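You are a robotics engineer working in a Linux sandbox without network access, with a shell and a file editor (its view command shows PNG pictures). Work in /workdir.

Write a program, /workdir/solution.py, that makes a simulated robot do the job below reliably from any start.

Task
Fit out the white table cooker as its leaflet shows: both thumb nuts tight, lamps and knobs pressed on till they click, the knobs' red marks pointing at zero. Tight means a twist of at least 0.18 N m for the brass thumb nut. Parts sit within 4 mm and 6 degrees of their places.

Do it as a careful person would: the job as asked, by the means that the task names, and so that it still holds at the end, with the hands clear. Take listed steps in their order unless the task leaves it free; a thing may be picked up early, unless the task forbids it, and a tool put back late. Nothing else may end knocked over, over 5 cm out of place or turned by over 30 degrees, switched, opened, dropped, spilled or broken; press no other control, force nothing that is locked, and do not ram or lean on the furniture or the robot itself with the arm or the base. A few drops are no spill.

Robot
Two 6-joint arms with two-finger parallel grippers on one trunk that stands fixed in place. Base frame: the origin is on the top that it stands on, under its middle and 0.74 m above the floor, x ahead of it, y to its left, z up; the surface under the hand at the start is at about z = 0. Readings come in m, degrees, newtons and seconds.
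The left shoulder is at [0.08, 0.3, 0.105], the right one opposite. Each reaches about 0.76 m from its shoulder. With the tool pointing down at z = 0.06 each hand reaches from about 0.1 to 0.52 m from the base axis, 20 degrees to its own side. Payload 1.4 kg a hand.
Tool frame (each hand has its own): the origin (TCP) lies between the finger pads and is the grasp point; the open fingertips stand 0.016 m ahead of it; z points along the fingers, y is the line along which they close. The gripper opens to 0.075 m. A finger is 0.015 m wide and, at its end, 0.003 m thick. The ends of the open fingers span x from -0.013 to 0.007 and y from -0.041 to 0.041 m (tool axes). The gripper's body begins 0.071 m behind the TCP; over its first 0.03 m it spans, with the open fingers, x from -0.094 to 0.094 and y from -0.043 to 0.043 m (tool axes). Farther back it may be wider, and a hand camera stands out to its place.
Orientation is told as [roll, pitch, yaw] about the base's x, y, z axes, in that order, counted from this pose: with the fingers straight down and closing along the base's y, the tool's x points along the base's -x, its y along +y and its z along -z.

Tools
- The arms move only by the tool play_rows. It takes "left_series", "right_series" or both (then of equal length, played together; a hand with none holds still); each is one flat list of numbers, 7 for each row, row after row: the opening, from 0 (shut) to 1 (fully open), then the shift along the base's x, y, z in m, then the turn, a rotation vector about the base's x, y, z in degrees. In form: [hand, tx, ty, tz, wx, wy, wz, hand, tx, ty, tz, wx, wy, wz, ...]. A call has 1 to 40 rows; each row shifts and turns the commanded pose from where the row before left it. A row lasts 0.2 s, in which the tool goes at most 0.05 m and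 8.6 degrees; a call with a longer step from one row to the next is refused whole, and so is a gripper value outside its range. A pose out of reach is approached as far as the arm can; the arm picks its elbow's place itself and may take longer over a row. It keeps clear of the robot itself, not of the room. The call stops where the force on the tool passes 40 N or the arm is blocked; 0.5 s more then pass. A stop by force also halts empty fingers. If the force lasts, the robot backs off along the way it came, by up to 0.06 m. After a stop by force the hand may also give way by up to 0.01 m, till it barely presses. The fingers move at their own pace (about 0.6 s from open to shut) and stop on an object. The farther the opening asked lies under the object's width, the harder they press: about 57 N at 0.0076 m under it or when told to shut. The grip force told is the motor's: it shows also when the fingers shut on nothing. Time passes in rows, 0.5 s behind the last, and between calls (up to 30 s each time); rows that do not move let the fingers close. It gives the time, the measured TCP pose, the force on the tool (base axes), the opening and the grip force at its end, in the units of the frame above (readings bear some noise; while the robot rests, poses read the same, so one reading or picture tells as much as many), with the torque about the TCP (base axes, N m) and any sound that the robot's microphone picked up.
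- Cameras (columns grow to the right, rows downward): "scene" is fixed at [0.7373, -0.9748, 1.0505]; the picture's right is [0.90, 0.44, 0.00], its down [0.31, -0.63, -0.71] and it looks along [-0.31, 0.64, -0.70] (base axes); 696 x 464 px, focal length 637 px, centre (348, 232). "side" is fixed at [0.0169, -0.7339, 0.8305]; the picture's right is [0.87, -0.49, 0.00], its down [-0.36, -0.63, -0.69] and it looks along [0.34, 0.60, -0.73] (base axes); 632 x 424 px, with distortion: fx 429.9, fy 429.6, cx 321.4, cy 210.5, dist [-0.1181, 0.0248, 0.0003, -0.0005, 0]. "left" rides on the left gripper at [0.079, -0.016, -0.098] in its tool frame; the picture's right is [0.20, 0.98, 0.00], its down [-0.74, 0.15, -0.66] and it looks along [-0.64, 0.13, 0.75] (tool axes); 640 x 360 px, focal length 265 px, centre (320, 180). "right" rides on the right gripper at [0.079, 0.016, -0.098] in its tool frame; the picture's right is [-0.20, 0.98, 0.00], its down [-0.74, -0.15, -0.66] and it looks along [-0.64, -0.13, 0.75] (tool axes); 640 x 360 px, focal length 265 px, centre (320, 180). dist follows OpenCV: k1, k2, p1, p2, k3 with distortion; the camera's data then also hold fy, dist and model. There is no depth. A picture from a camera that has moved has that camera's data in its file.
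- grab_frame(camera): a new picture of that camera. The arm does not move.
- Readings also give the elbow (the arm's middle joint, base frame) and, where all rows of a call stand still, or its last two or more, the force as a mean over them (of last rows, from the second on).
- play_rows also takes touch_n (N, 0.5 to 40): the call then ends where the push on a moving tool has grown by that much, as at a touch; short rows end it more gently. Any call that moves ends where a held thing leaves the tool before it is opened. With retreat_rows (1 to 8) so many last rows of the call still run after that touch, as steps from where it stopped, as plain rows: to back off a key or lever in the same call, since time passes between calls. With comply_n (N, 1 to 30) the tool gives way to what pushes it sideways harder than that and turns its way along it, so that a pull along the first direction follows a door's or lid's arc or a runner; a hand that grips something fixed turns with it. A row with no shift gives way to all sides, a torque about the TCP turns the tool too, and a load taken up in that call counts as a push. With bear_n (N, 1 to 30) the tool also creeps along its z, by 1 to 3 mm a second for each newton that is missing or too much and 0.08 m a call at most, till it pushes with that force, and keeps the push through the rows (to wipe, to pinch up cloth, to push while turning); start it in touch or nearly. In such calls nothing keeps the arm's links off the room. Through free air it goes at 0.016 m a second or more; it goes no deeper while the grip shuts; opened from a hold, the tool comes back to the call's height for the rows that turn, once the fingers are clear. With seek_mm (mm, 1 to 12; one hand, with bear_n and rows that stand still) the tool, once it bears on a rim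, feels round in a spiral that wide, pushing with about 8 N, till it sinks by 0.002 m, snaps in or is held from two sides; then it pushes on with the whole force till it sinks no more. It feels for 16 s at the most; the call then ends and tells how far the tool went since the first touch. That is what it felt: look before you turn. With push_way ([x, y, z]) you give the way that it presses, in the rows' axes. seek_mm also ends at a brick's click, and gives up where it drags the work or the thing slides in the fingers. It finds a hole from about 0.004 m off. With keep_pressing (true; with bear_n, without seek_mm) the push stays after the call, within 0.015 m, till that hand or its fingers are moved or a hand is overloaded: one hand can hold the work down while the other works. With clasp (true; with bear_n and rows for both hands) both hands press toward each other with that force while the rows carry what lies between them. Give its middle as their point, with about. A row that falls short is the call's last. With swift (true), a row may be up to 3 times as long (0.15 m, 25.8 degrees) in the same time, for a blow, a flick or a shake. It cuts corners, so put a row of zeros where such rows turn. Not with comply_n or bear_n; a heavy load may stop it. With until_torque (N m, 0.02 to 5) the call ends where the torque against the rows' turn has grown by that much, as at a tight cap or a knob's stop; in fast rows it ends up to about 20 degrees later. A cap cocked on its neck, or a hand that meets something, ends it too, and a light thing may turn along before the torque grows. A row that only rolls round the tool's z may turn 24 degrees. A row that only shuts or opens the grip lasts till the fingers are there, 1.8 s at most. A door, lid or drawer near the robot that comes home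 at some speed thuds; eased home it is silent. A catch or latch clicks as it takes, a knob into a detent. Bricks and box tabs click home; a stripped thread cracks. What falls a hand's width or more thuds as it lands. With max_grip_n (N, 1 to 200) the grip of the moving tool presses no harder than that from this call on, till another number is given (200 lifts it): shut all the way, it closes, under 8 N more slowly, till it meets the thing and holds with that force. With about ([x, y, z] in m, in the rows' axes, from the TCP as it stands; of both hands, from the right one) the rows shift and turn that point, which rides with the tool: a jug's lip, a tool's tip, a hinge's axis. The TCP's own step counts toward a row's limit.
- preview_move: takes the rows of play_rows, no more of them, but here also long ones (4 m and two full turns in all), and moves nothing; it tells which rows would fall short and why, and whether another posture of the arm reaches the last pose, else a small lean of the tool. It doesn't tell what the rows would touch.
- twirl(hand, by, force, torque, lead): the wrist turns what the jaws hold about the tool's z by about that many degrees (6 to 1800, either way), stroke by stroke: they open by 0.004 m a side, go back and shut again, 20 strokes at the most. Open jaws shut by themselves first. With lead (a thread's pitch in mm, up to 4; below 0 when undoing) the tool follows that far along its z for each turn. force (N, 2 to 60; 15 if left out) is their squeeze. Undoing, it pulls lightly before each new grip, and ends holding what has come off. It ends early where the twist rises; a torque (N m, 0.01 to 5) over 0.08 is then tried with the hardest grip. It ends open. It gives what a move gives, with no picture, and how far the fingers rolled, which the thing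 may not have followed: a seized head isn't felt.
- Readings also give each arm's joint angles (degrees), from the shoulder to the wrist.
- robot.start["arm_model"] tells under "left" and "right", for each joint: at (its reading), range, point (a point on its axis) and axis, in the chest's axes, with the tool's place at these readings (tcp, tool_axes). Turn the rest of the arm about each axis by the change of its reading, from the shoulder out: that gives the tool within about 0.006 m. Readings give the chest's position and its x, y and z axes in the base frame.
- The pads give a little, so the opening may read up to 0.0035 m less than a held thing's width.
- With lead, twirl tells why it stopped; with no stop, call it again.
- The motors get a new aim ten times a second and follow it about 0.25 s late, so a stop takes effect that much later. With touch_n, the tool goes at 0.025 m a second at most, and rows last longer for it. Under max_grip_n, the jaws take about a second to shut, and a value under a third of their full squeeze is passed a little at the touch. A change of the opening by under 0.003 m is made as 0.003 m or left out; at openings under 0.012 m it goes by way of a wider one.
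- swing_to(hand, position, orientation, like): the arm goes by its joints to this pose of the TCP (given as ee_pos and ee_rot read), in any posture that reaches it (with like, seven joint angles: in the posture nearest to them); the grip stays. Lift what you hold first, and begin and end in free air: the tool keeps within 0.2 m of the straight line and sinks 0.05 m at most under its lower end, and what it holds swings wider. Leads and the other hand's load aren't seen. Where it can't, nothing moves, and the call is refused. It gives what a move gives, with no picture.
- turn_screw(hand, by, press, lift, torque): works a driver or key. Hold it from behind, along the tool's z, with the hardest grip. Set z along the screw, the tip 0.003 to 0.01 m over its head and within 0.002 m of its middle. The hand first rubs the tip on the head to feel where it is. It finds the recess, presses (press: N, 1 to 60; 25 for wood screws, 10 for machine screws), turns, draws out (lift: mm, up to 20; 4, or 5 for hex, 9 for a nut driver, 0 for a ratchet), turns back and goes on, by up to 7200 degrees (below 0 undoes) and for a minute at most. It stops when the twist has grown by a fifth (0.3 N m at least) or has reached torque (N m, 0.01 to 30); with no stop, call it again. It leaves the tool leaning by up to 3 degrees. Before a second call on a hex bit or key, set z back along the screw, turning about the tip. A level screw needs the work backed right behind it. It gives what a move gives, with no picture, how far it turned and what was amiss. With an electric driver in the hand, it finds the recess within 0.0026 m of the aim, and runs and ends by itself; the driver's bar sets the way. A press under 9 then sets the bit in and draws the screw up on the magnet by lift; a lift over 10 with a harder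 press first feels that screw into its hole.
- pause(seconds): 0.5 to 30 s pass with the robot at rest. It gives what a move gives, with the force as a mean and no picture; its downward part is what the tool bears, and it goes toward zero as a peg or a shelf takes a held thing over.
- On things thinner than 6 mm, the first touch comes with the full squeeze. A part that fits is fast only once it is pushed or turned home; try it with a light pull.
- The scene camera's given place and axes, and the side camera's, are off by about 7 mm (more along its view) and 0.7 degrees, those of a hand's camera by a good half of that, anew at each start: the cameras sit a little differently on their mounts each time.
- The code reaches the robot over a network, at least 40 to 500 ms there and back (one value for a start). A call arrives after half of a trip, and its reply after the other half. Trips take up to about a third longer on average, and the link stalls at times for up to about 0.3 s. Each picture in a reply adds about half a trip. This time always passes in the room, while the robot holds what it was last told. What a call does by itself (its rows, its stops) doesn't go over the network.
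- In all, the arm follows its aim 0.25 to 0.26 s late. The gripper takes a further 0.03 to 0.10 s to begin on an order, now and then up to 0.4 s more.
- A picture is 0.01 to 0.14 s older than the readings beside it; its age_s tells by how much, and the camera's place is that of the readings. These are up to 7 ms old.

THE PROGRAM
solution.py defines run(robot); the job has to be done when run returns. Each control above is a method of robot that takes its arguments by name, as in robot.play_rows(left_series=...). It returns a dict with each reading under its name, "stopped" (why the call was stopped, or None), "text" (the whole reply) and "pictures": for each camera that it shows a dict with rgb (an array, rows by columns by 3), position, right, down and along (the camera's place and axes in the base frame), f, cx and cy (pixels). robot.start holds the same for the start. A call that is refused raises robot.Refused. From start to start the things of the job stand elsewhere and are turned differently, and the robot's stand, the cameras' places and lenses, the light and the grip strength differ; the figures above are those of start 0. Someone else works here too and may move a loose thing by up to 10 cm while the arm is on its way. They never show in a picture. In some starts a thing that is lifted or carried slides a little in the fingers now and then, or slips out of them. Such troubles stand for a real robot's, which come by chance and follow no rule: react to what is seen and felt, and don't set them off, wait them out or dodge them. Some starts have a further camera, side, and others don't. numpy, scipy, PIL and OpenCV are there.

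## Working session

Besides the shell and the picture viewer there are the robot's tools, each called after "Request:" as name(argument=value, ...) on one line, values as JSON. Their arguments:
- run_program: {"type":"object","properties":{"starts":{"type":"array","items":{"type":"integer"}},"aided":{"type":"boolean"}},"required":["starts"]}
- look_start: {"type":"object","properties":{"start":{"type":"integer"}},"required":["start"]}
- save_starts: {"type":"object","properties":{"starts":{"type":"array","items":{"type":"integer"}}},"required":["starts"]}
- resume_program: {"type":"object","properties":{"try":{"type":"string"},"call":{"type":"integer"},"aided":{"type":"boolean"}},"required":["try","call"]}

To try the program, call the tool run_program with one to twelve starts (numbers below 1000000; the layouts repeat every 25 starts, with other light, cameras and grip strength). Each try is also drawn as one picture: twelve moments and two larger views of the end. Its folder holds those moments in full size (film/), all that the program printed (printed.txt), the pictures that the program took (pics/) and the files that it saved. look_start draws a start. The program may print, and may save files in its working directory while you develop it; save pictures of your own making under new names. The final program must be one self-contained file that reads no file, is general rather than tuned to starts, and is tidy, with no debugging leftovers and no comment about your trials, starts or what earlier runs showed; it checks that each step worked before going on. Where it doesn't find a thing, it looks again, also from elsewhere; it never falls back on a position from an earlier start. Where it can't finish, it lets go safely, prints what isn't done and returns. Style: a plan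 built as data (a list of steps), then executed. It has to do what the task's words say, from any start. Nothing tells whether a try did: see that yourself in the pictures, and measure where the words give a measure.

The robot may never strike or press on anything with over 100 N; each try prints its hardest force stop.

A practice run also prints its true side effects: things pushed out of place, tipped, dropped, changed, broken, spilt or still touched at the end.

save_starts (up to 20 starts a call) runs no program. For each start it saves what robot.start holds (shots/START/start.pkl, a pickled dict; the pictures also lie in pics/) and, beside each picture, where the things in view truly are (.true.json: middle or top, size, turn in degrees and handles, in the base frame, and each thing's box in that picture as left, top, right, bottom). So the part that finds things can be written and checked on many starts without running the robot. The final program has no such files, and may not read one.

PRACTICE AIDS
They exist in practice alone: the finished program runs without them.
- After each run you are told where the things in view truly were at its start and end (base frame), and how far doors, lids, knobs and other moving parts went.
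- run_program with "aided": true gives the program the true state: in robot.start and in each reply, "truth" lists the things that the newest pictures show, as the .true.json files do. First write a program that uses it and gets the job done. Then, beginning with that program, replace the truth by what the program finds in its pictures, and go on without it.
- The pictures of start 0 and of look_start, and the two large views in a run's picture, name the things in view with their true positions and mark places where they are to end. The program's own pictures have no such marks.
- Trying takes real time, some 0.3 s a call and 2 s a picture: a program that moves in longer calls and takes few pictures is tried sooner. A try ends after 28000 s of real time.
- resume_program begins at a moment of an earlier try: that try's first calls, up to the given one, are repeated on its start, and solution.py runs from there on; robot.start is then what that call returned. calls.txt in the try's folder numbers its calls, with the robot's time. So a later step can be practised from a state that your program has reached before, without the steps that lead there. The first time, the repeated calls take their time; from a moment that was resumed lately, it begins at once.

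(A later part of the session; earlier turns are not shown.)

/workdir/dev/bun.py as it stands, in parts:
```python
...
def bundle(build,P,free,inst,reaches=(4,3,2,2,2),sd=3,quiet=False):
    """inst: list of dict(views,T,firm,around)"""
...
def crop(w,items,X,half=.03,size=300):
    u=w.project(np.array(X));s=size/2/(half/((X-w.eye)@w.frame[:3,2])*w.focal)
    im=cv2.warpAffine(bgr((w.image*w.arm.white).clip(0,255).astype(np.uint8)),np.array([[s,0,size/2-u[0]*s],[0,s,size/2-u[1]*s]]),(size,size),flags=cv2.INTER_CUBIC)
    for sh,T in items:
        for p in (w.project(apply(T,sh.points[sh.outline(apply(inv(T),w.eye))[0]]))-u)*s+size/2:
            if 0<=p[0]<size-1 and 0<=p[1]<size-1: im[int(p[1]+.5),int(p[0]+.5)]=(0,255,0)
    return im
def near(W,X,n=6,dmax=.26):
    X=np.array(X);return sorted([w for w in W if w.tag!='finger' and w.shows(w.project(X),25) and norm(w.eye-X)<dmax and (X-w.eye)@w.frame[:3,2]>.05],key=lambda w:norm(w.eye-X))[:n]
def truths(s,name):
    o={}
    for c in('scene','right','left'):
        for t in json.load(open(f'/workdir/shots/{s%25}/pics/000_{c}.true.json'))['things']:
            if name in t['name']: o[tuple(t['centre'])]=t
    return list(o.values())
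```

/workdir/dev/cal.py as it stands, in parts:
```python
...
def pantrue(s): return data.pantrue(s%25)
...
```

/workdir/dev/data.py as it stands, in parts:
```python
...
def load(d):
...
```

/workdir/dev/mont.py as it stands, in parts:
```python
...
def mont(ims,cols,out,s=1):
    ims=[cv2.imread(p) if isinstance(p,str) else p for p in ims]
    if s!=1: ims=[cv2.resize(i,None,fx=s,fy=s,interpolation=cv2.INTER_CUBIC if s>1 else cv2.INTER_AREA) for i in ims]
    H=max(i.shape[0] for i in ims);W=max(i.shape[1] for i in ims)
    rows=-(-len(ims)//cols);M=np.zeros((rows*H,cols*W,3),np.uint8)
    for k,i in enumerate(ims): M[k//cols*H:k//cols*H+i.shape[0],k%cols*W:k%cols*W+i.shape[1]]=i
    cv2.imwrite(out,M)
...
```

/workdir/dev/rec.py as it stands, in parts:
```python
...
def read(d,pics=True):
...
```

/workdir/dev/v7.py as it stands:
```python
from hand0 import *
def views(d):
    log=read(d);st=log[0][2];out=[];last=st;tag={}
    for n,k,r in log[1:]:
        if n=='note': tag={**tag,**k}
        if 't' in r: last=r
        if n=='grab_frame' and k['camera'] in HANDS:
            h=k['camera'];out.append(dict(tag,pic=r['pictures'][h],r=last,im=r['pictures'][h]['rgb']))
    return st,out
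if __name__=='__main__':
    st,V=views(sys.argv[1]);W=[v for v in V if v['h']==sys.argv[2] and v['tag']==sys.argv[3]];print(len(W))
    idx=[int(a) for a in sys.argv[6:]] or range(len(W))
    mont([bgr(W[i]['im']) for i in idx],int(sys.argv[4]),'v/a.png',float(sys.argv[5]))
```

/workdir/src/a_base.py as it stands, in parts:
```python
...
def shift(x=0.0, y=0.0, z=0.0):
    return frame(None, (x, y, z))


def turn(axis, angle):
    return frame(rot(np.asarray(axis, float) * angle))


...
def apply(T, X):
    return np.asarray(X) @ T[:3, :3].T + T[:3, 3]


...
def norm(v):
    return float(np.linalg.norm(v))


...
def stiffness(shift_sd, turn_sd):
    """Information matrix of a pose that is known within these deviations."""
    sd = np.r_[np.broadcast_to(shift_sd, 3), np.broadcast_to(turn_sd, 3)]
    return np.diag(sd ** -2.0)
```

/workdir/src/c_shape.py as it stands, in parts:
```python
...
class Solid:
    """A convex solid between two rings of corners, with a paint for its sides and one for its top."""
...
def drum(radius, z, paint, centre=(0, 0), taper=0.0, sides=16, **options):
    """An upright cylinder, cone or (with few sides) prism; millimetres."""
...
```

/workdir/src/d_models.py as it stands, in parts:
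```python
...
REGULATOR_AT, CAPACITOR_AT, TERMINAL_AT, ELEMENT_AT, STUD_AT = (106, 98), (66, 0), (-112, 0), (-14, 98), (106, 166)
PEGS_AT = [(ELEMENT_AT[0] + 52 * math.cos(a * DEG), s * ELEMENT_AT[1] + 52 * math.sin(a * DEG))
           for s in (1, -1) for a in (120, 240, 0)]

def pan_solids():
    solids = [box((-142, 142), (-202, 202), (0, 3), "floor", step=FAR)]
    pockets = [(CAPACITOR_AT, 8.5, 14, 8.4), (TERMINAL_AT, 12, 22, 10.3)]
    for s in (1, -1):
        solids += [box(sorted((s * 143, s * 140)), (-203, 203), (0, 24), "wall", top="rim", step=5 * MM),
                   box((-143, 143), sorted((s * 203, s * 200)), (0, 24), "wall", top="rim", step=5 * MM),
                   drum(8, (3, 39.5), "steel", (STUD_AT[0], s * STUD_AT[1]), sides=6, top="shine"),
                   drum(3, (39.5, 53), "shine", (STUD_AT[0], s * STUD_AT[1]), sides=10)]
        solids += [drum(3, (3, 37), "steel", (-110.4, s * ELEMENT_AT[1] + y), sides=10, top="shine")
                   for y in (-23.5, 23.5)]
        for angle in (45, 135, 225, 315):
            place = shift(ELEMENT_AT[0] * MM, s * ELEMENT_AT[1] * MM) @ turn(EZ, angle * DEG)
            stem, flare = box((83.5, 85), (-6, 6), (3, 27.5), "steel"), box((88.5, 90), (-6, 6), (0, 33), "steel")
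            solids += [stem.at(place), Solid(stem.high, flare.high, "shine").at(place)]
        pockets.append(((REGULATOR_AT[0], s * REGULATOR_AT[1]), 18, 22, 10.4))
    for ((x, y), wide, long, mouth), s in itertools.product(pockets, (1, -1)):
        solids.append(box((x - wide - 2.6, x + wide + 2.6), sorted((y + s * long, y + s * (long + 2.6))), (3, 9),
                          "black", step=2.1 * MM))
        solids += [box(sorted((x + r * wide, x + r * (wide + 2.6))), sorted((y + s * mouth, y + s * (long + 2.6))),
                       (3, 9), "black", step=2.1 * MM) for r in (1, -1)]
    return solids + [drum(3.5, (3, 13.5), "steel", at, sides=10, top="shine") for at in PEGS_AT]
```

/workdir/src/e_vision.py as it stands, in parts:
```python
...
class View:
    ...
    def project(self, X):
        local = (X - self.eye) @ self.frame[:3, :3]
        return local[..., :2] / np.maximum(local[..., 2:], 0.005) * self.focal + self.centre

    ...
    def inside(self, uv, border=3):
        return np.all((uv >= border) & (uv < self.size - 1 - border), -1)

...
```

View /workdir/v/a.png

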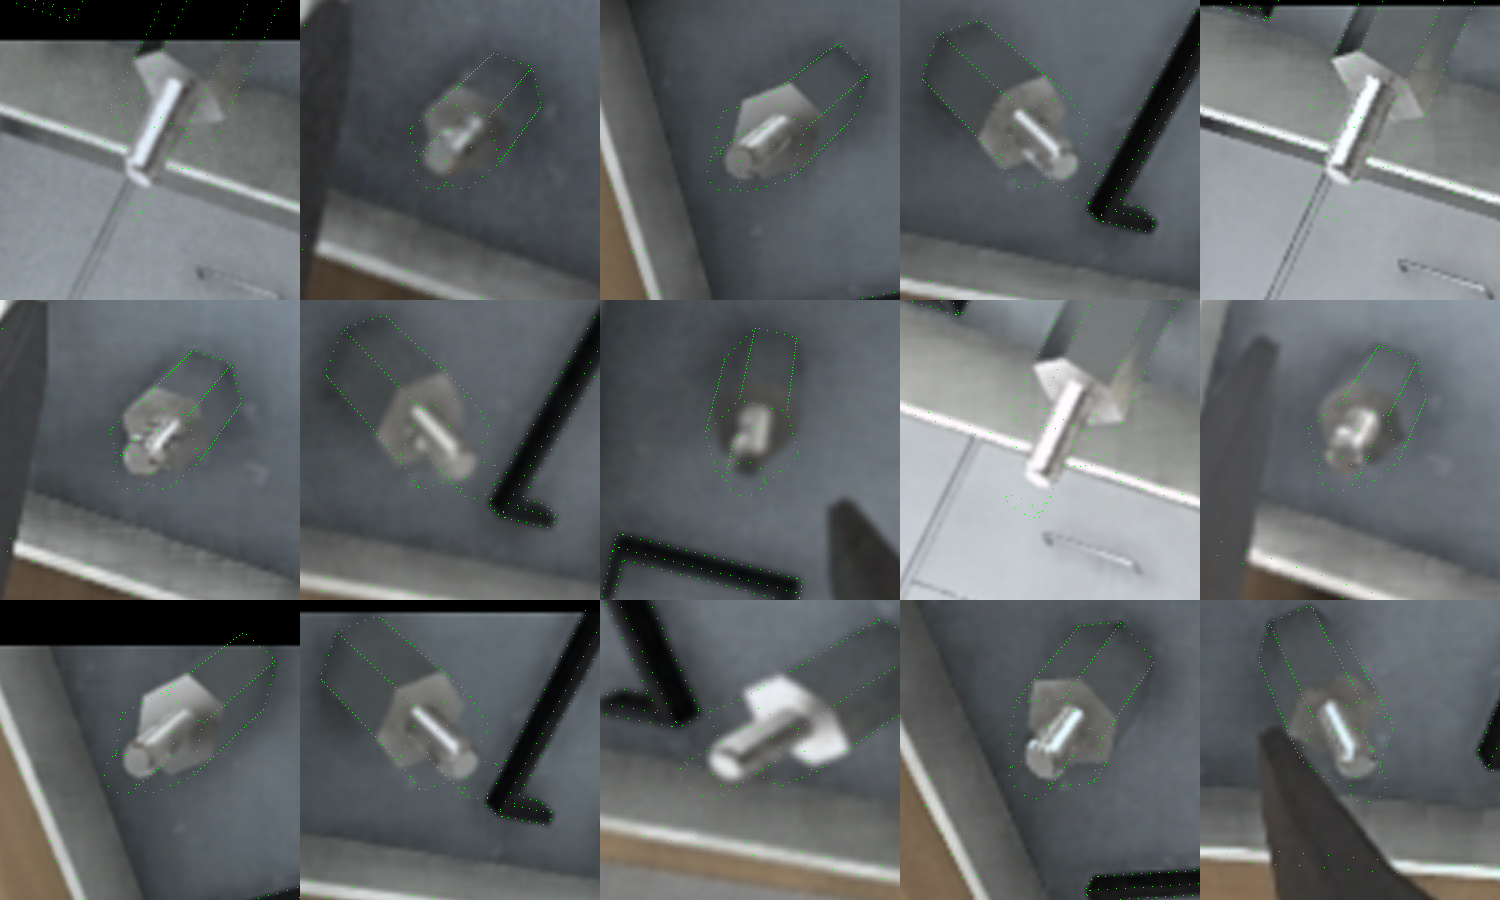

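```bash
cd /workdir; export OMP_NUM_THREADS=1; python3 - <<'E'
s=open('src/d_models.py').read()
a=s.index('def pan_solids')
s=s[:a]+'''def pan_solids():
    solids = [box((-142, 142), (-202, 202), (5, 8), "floor", step=FAR)]
    pockets = [(CAPACITOR_AT, 8.5, 14, 8.4), (TERMINAL_AT, 12, 22, 10.3)]
    for s in (1, -1):
        solids += [box(sorted((s * 143, s * 140)), (-203, 203), (5, 29), "wall", top="rim", step=5 * MM),
                   box((-143, 143), sorted((s * 203, s * 200)), (5, 29), "wall", top="rim", step=5 * MM),
                   drum(8, (8, 39.5), "steel", (STUD_AT[0], s * STUD_AT[1]), sides=6, top="shine"),
                   drum(2.5, (39.5, 53), "shine", (STUD_AT[0], s * STUD_AT[1]), sides=10)]
        solids += [drum(3, (8, 42), "steel", (-110.4, s * ELEMENT_AT[1] + y), sides=10, top="shine")
                   for y in (-23.5, 23.5)]
        for angle in (45, 135, 225, 315):
            place = shift(ELEMENT_AT[0] * MM, s * ELEMENT_AT[1] * MM) @ turn(EZ, angle * DEG)
            stem, flare = box((83.5, 85), (-6, 6), (8, 32.5), "steel"), box((88.5, 90), (-6, 6), (0, 38), "steel")
            solids += [stem.at(place), Solid(stem.high, flare.high, "shine").at(place)]
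        pockets.append(((REGULATOR_AT[0], s * REGULATOR_AT[1]), 18, 22, 10.4))
    for ((x, y), wide, long, mouth), s in itertools.product(pockets, (1, -1)):
        solids.append(box((x - wide - 2.6, x + wide + 2.6), sorted((y + s * long, y + s * (long + 2.6))), (8, 14),
                          "black", step=2.1 * MM))
        solids += [box(sorted((x + r * wide, x + r * (wide + 2.6))), sorted((y + s * mouth, y + s * (long + 2.6))),
                       (8, 14), "black", step=2.1 * MM) for r in (1, -1)]
    return solids + [drum(3.5, (8, 18.5), "steel", at, sides=10, top="shine") for at in PEGS_AT]
'''
open('src/d_models.py','w').write(s)
E
python3 dev/cal.py | tail -22
cat > dev/t2.py <<'E'
from bun import *
ALL=pickle.load(open('/tmp/ALL.pkl','rb'))
def build(g):
    solids = [box((-142, 142), (-202, 202), (5, 8), "floor", step=FAR)]
    pockets = [((g.cx,0), g.cw, g.cl, g.cm), ((g.tx,0), g.tw, g.tl, g.tm)]
    for s in (1, -1):
        solids += [box(sorted((s * g.ox, s * g.ix)), (-203, 203), (g.bot, g.rim), "wall", top="rim", step=5 * MM),
                   box((-143, 143), sorted((s * g.oy, s * g.iy)), (g.bot, g.rim), "wall", top="rim", step=5 * MM),
                   drum(g.hr, (8, g.hz), "steel", (g.sx, s * g.sy), sides=6, top="shine"),
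                   drum(g.sr, (g.hz, g.sz), "shine", (g.sx, s * g.sy), sides=10)]
        solids += [drum(g.pr, (8, g.pz), "steel", (g.px, s * g.ey + y), sides=10, top="shine")
                   for y in (-g.py, g.py)]
        for angle in (45, 135, 225, 315):
            place = shift(g.ex * MM, s * g.ey * MM) @ turn(EZ, angle * DEG)
            stem, flare = box((g.t1, g.t1+1.5), (-g.tb, g.tb), (8, g.tz), "steel"), box((g.t2, g.t2+1.5), (-g.tb, g.tb), (0, g.tz2), "steel")
            solids += [stem.at(place), Solid(stem.high, flare.high, "shine").at(place)]
        pockets.append(((g.rx, s * g.ry), g.rw, g.rl, g.rm))
    t=g.bt
    for ((x, y), wide, long, mouth), s in itertools.product(pockets, (1, -1)):
        solids.append(box((x - wide - t, x + wide + t), sorted((y + s * long, y + s * (long + t))), (g.fz, g.bz),
                          "black", step=2.1 * MM))
        solids += [box(sorted((x + r * wide, x + r * (wide + t))), sorted((y + s * mouth, y + s * (long + t))),
                       (g.fz, g.bz), "black", step=2.1 * MM) for r in (1, -1)]
    PE=[(g.ex + g.R * math.cos(a * DEG), s * g.ey + g.R * math.sin(a * DEG)) for s in (1, -1) for a in (120, 240, 0)]
    return solids + [drum(g.gr, (8, g.gz), "steel", at, sides=10, top="shine") for at in PE]
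P=dict(cx=66,cw=8.5,cl=14,cm=8.4,tx=-112,tw=12,tl=22,tm=10.3,ox=143,ix=140,oy=203,iy=200,bot=5,rim=29,hr=8,hz=39.5,sx=106,sy=166,sr=2.5,sz=53,pr=3,pz=42,px=-110.4,ey=98,py=23.5,ex=-14,t1=83.5,tb=6,tz=32.5,t2=88.5,tz2=38,rx=106,ry=98,rw=18,rl=22,rm=10.4,bt=2.6,fz=8,bz=14,R=52,gr=3.5,gz=18.5)
P={k:v+.013 for k,v in P.items()}
inst=[dict(views=[w for w in ALL[s][h] if w.tag=='pan'],T=pantrue(s),firm=stiffness(.1*MM,.02*DEG)) for s in(27,37,39,0,1,3) for h in HANDS]
P,sh=bundle(build,P,list(P),inst,(3,2,2,2))
ims=[]
for s in (27,37):
  T=pantrue(s)
  for h,sg in(('left',1),('right',-1)):
   for X in ([106,166*sg,42],[38,98*sg,13],[-40,53*sg,13],[45,157*sg,30],[-110,75*sg,30]):
    X=apply(T,np.array(X)*MM)
    for w in near(ALL[s][h],X,1):
        ims.append(crop(w,[(sh,T)],X,.02,300))
mont(ims[:20],5,'v/a.png')
E
python3 dev/t2.py
```

```text
1 other 2.7 758 0.92 [-0.0646 -0.2636 -0.2741 -0.0175  0.0619  0.0024]
1 other 2.7 807 0.91 [-0.0046 -0.2081 -0.328  -0.0219 -0.0113  0.032 ]
1 other 2.7 808 0.92 [ 0.0366 -0.2012 -0.3377 -0.037  -0.025   0.0307]
27 left 32 1.5s [0.9109 0.9986 1.0905] [-4.3037  4.3659  6.0579] [0.0873 0.7029 0.1209] [-0.001   0.514  -0.3881 -1.9783 -0.0395  1.4768]
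27 right 34 1.5s [0.9168 1.0029 1.0803] [ 0.7385 -0.9962 -3.6559] [0.1033 0.7306 0.1248] [ 0.0588 -0.0365 -0.358   3.0887 -0.0201  1.0053]
37 left 32 1.5s [0.972  1.0044 1.0236] [-1.8381  4.0762  0.9907] [0.0898 0.7154 0.1204] [-0.0174  0.2928 -0.1815 -0.8214  0.2033 -0.3668]
37 right 34 1.5s [1.0035 1.0024 0.994 ] [-0.6505 -0.7512  1.6067] [0.1061 0.7231 0.1437] [ 0.0583  0.4281 -0.8831  1.4046 -0.6642 -0.0296]
39 left 32 1.5s [1.0096 0.9872 1.0032] [ 4.483  -5.4471  0.2406] [0.1354 0.7577 0.1105] [-0.0368  0.669  -0.0177  0.6181  0.6308  0.8942]
39 right 33 1.7s [0.9554 0.9942 1.0505] [-4.9796  0.9686  5.2152] [0.1135 0.7011 0.1338] [-0.0504  0.5711 -0.5594 -0.2044  1.1252 -1.1829]
0 left 20 1.0s [0.9669 0.9961 1.037 ] [ 3.1949  4.8841 -6.7999] [0.093  0.7484 0.1993] [ 0.13   -0.0444  0.098   0.8557 -2.2025 -3.1634]
0 right 20 1.0s [0.9201 1.0089 1.071 ] [ 0.7601  3.9813 -2.0031] [0.1362 0.7362 0.1942] [-0.0254  0.1464  0.6186  1.5171  0.2603  1.0788]
1 left 21 1.1s [0.9687 0.9962 1.0351] [ 1.4606 -0.4805  3.1478] [0.1156 0.7328 0.2185] [ 0.1796  0.79    0.0922 -1.8647 -2.8858 -0.4334]
1 right 18 1.0s [1.0082 0.9894 1.0024] [ 6.1049 -1.3383  1.1562] [0.1065 0.7626 0.1806] [ 0.1228  0.1721  0.626  -1.7552 -1.6897  0.3069]
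3 left 19 1.0s [0.9826 0.9947 1.0227] [-0.6936  1.9089 -2.8847] [0.1131 0.7269 0.2667] [-0.0482  0.453  -1.6047 -1.526  -0.7102  4.2195]
poor 11 3 301 0.28
3 right 19 1.5s [0.9939 1.0011 1.005 ] [ 6.2162 -3.5577 -5.4703] [0.1053 0.7644 0.2422] [-0.0878  0.5044 -0.45    1.9648 -0.4749 -2.5762]
5 left 19 1.0s [0.9564 1.0029 1.0407] [ 6.5156 -0.3246 -1.8354] [0.1142 0.7696 0.2183] [-0.1219  0.1065 -0.0088  0.4217  1.521   1.6198]
5 right 20 1.3s [0.9659 1.0007 1.0334] [12.5007  3.7207 -3.7227] [0.1284 0.7968 0.2076] [ 0.0598  0.0481  0.5821 -0.0316 -1.0712 -1.385 ]
8 left 19 1.0s [0.9883 1.0053 1.0063] [ 0.2897  2.9366 -3.9854] [0.1005 0.73   0.2643] [-0.0927 -0.4261 -0.6681  2.8915  0.8553  0.0806]
8 right 20 1.0s [0.9719 0.9955 1.0326] [ 0.4641  3.0105 -4.4361] [0.13   0.7311 0.215 ] [-0.0179 -0.3091  0.0302  0.8609  0.8244 -0.9236]
11 left 20 1.0s [1.0389 0.9984 0.9627] [ 0.121  -1.8377 -0.1827] [0.1203 0.7293 0.175 ] [ 0.1285  0.6193  0.2336  0.2025 -1.7399  0.4705]
11 right 20 1.0s [0.9536 1.0092 1.0372] [ 0.9192  1.6408 -4.7572] [0.1301 0.7363 0.2215] [ 0.0652 -0.1734 -0.1085  1.4884  0.8018  2.8211]
support 0.91 {'cx': '66.05(0.04)', 'cw': '8.37(0.04)', 'cl': '13.86(0.04)', 'cm': '8.34(0.06)', 'tx': '-111.95(0.03)', 'tw': '11.90(0.03)', 'tl': '21.90(0.03)', 'tm': '10.24(0.07)', 'ox': '142.94(0.03)', 'ix': '139.98(0.03)', 'oy': '203.00(0.04)', 'iy': '200.01(0.04)', 'bot': '4.24(0.26)', 'rim': '29.16(0.06)', 'hr': '8.06(0.12)', 'hz': '39.36(0.40)', 'sx': '105.95(0.15)', 'sy': '166.00(0.15)', 'sr': '2.30(0.24)', 'sz': '52.39(0.47)', 'pr': '2.90(0.08)', 'pz': '41.75(0.30)', 'px': '-110.40(0.10)', 'ey': '97.99(0.05)', 'py': '23.51(0.12)', 'ex': '-13.95(0.05)', 't1': '84.14(0.07)', 'tb': '6.04(0.06)', 'tz': '33.78(0.17)', 't2': '87.68(0.13)', 'tz2': '38.77(0.20)', 'rx': '106.03(0.03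)', 'ry': '97.98(0.02)', 'rw': '17.88(0.03)', 'rl': '21.89(0.03)', 'rm': '10.36(0.05)', 'bt': '2.75(0.03)', 'fz': '7.99(0.06)', 'bz': '13.88(0.06)', 'R': '52.00(0.12)', 'gr': '3.53(0.09)', 'gz': '18.30(0.25)'}
```

View /workdir/v/a.png

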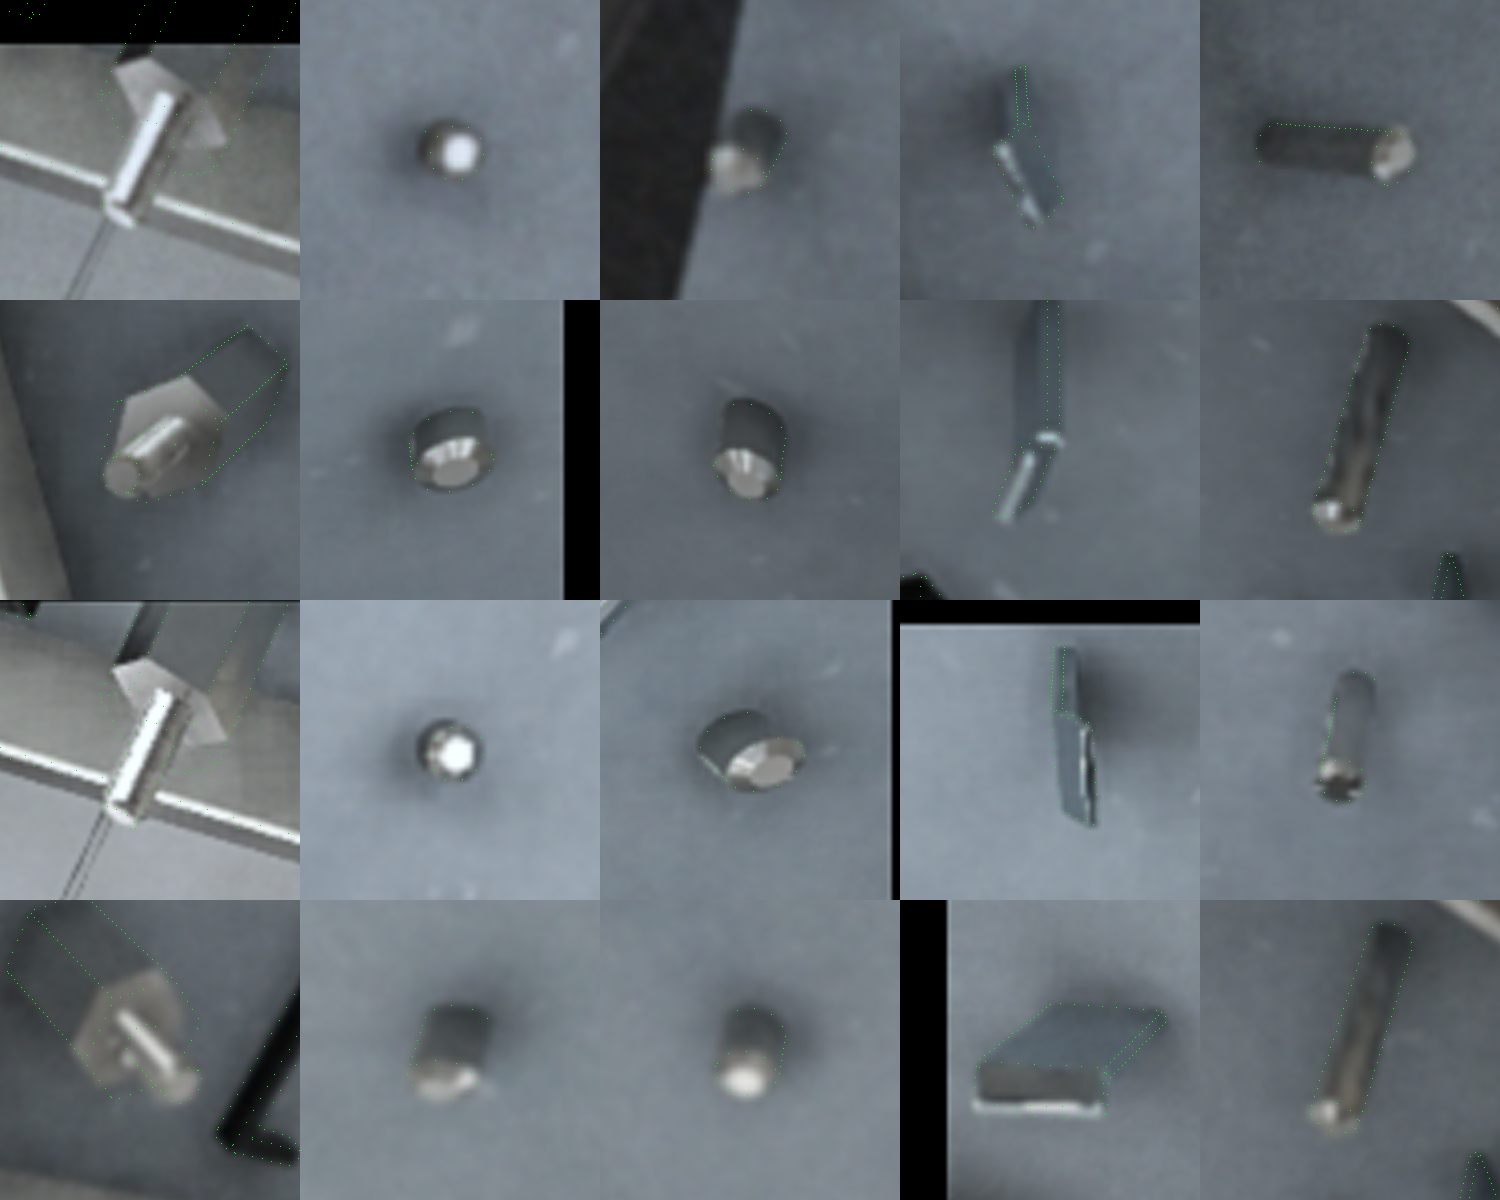

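```bash
cd /workdir; export OMP_NUM_THREADS=1; sed -i 's/box((83.5, 85), (-6, 6), (8, 32.5), "steel"), box((88.5, 90), (-6, 6), (0, 38), "steel")/box((84, 85.5), (-6, 6), (8, 34), "steel"), box((87.7, 89), (-6, 6), (0, 39), "steel")/; s/(8, 39.5)/(8, 39)/; s/(39.5, 53)/(39, 53)/' src/d_models.py
cat > dev/t3.py <<'E'
from bun import *
ALL=pickle.load(open('/tmp/ALL.pkl','rb'))
name=sys.argv[1];half=float(sys.argv[2]);ims=[]
for s in ALL:
  for t in truths(s,name):
    X=np.array(t['centre'])
    for h in HANDS:
      for w in near(ALL[s][h],X,int(sys.argv[3])):
        ims.append((norm(w.eye-X),crop(w,[],X,half,300)))
ims.sort(key=lambda a:a[0]);print(len(ims),[round(a[0],3) for a in ims[:20]])
mont([a[1] for a in ims[:20]],5,'v/a.png')
E
python3 dev/t3.py regulator .036 4
```

```text
58 [0.127, 0.127, 0.132, 0.14, 0.153, 0.158, 0.162, 0.164, 0.164, 0.171, 0.176, 0.178, 0.181, 0.188, 0.189, 0.19, 0.193, 0.194, 0.196, 0.196]
```

View /workdir/v/a.png

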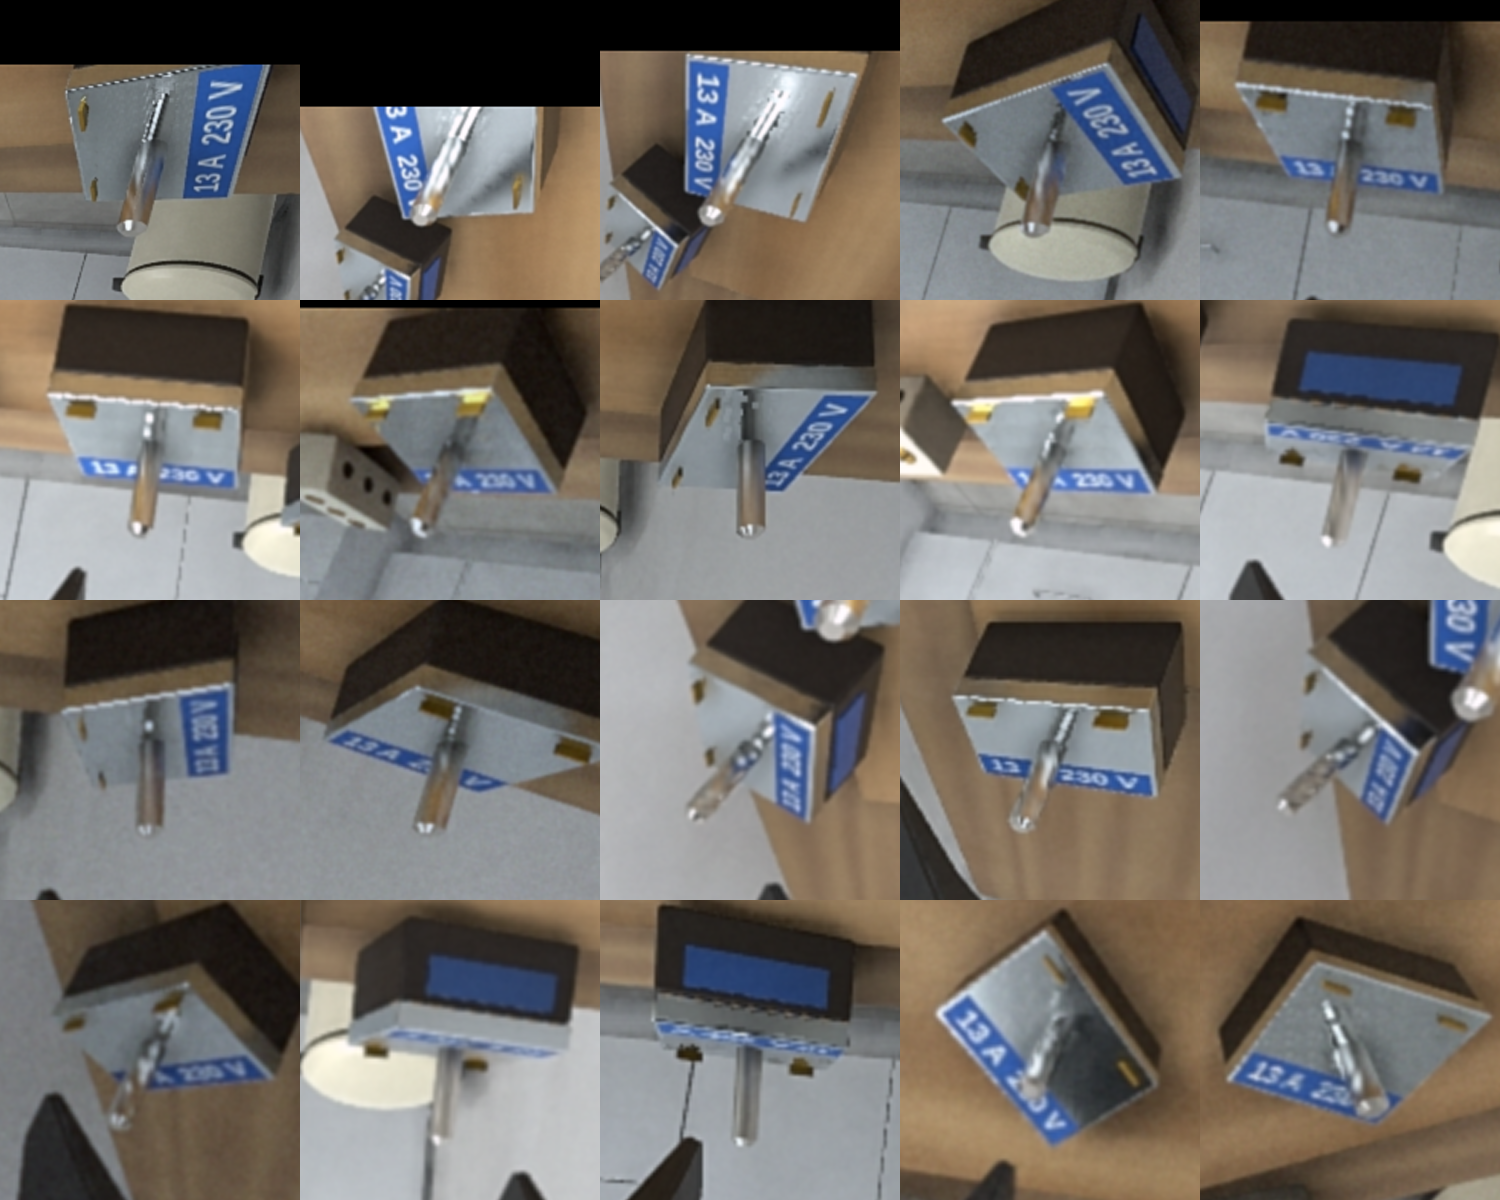

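```bash
cd /workdir; export OMP_NUM_THREADS=1; cat > dev/t3.py <<'E'
from bun import *
ALL=pickle.load(open('/tmp/ALL.pkl','rb'));out=[]
for name,half in [a.split(':') for a in sys.argv[2:]]:
  ims=[]
  for s in ALL:
   for t in truths(s,name):
    X=np.array(t['centre'])
    for h in HANDS:
      for w in near(ALL[s][h],X,2):
        if w.inside(w.project(X),45): ims.append((norm(w.eye-X),crop(w,[],X,float(half),250)))
  ims.sort(key=lambda a:a[0]);out+=[a[1] for a in ims[:int(sys.argv[1])]]
mont(out,6,'v/a.png')
E
python3 dev/t3.py 6 knob:.025 nut:.02 terminal:.03 capacitor:.024 spring:.018
```

```text
(no output)
```

View /workdir/v/a.png

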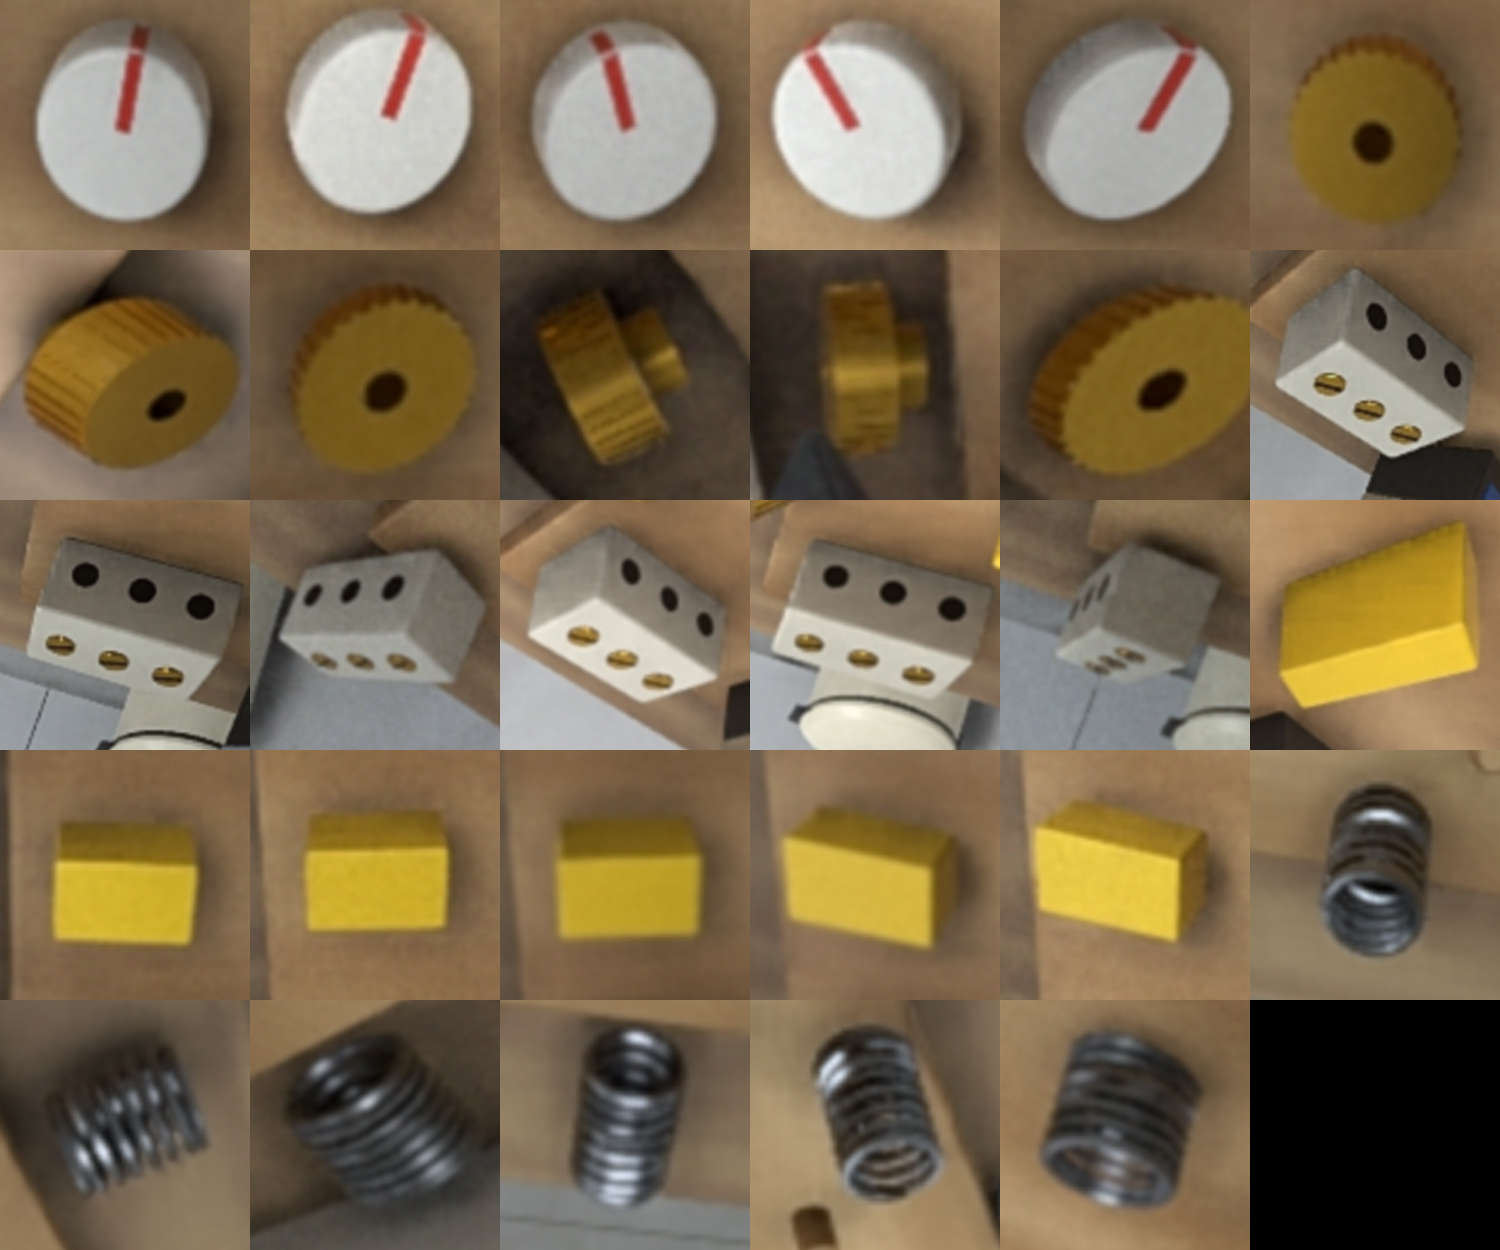

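```bash
cd /workdir; export OMP_NUM_THREADS=1; cat > dev/t4.py <<'E'
from bun import *
ALL=pickle.load(open('/tmp/ALL.pkl','rb'));out=[]
def grab(X,half,n,ss=(27,37,39,0,3,5,8,11),per=3):
  ims=[];X=np.array(X)*MM
  for s in ss:
    for h in HANDS:
      for w in near(ALL[s][h],X,per):
        if w.inside(w.project(X),45): ims.append((norm(w.eye-X),crop(w,[],X,float(half),375)))
  ims.sort(key=lambda a:a[0]);return [a[1] for a in ims[:n]]
out=grab((430,-262,20),.055,8)+grab((150,-345,25),.05,4)+grab((131,175,20),.045,4)
mont(out,4,'v/a.png')
E
python3 dev/t4.py
```

```text
(no output)
```

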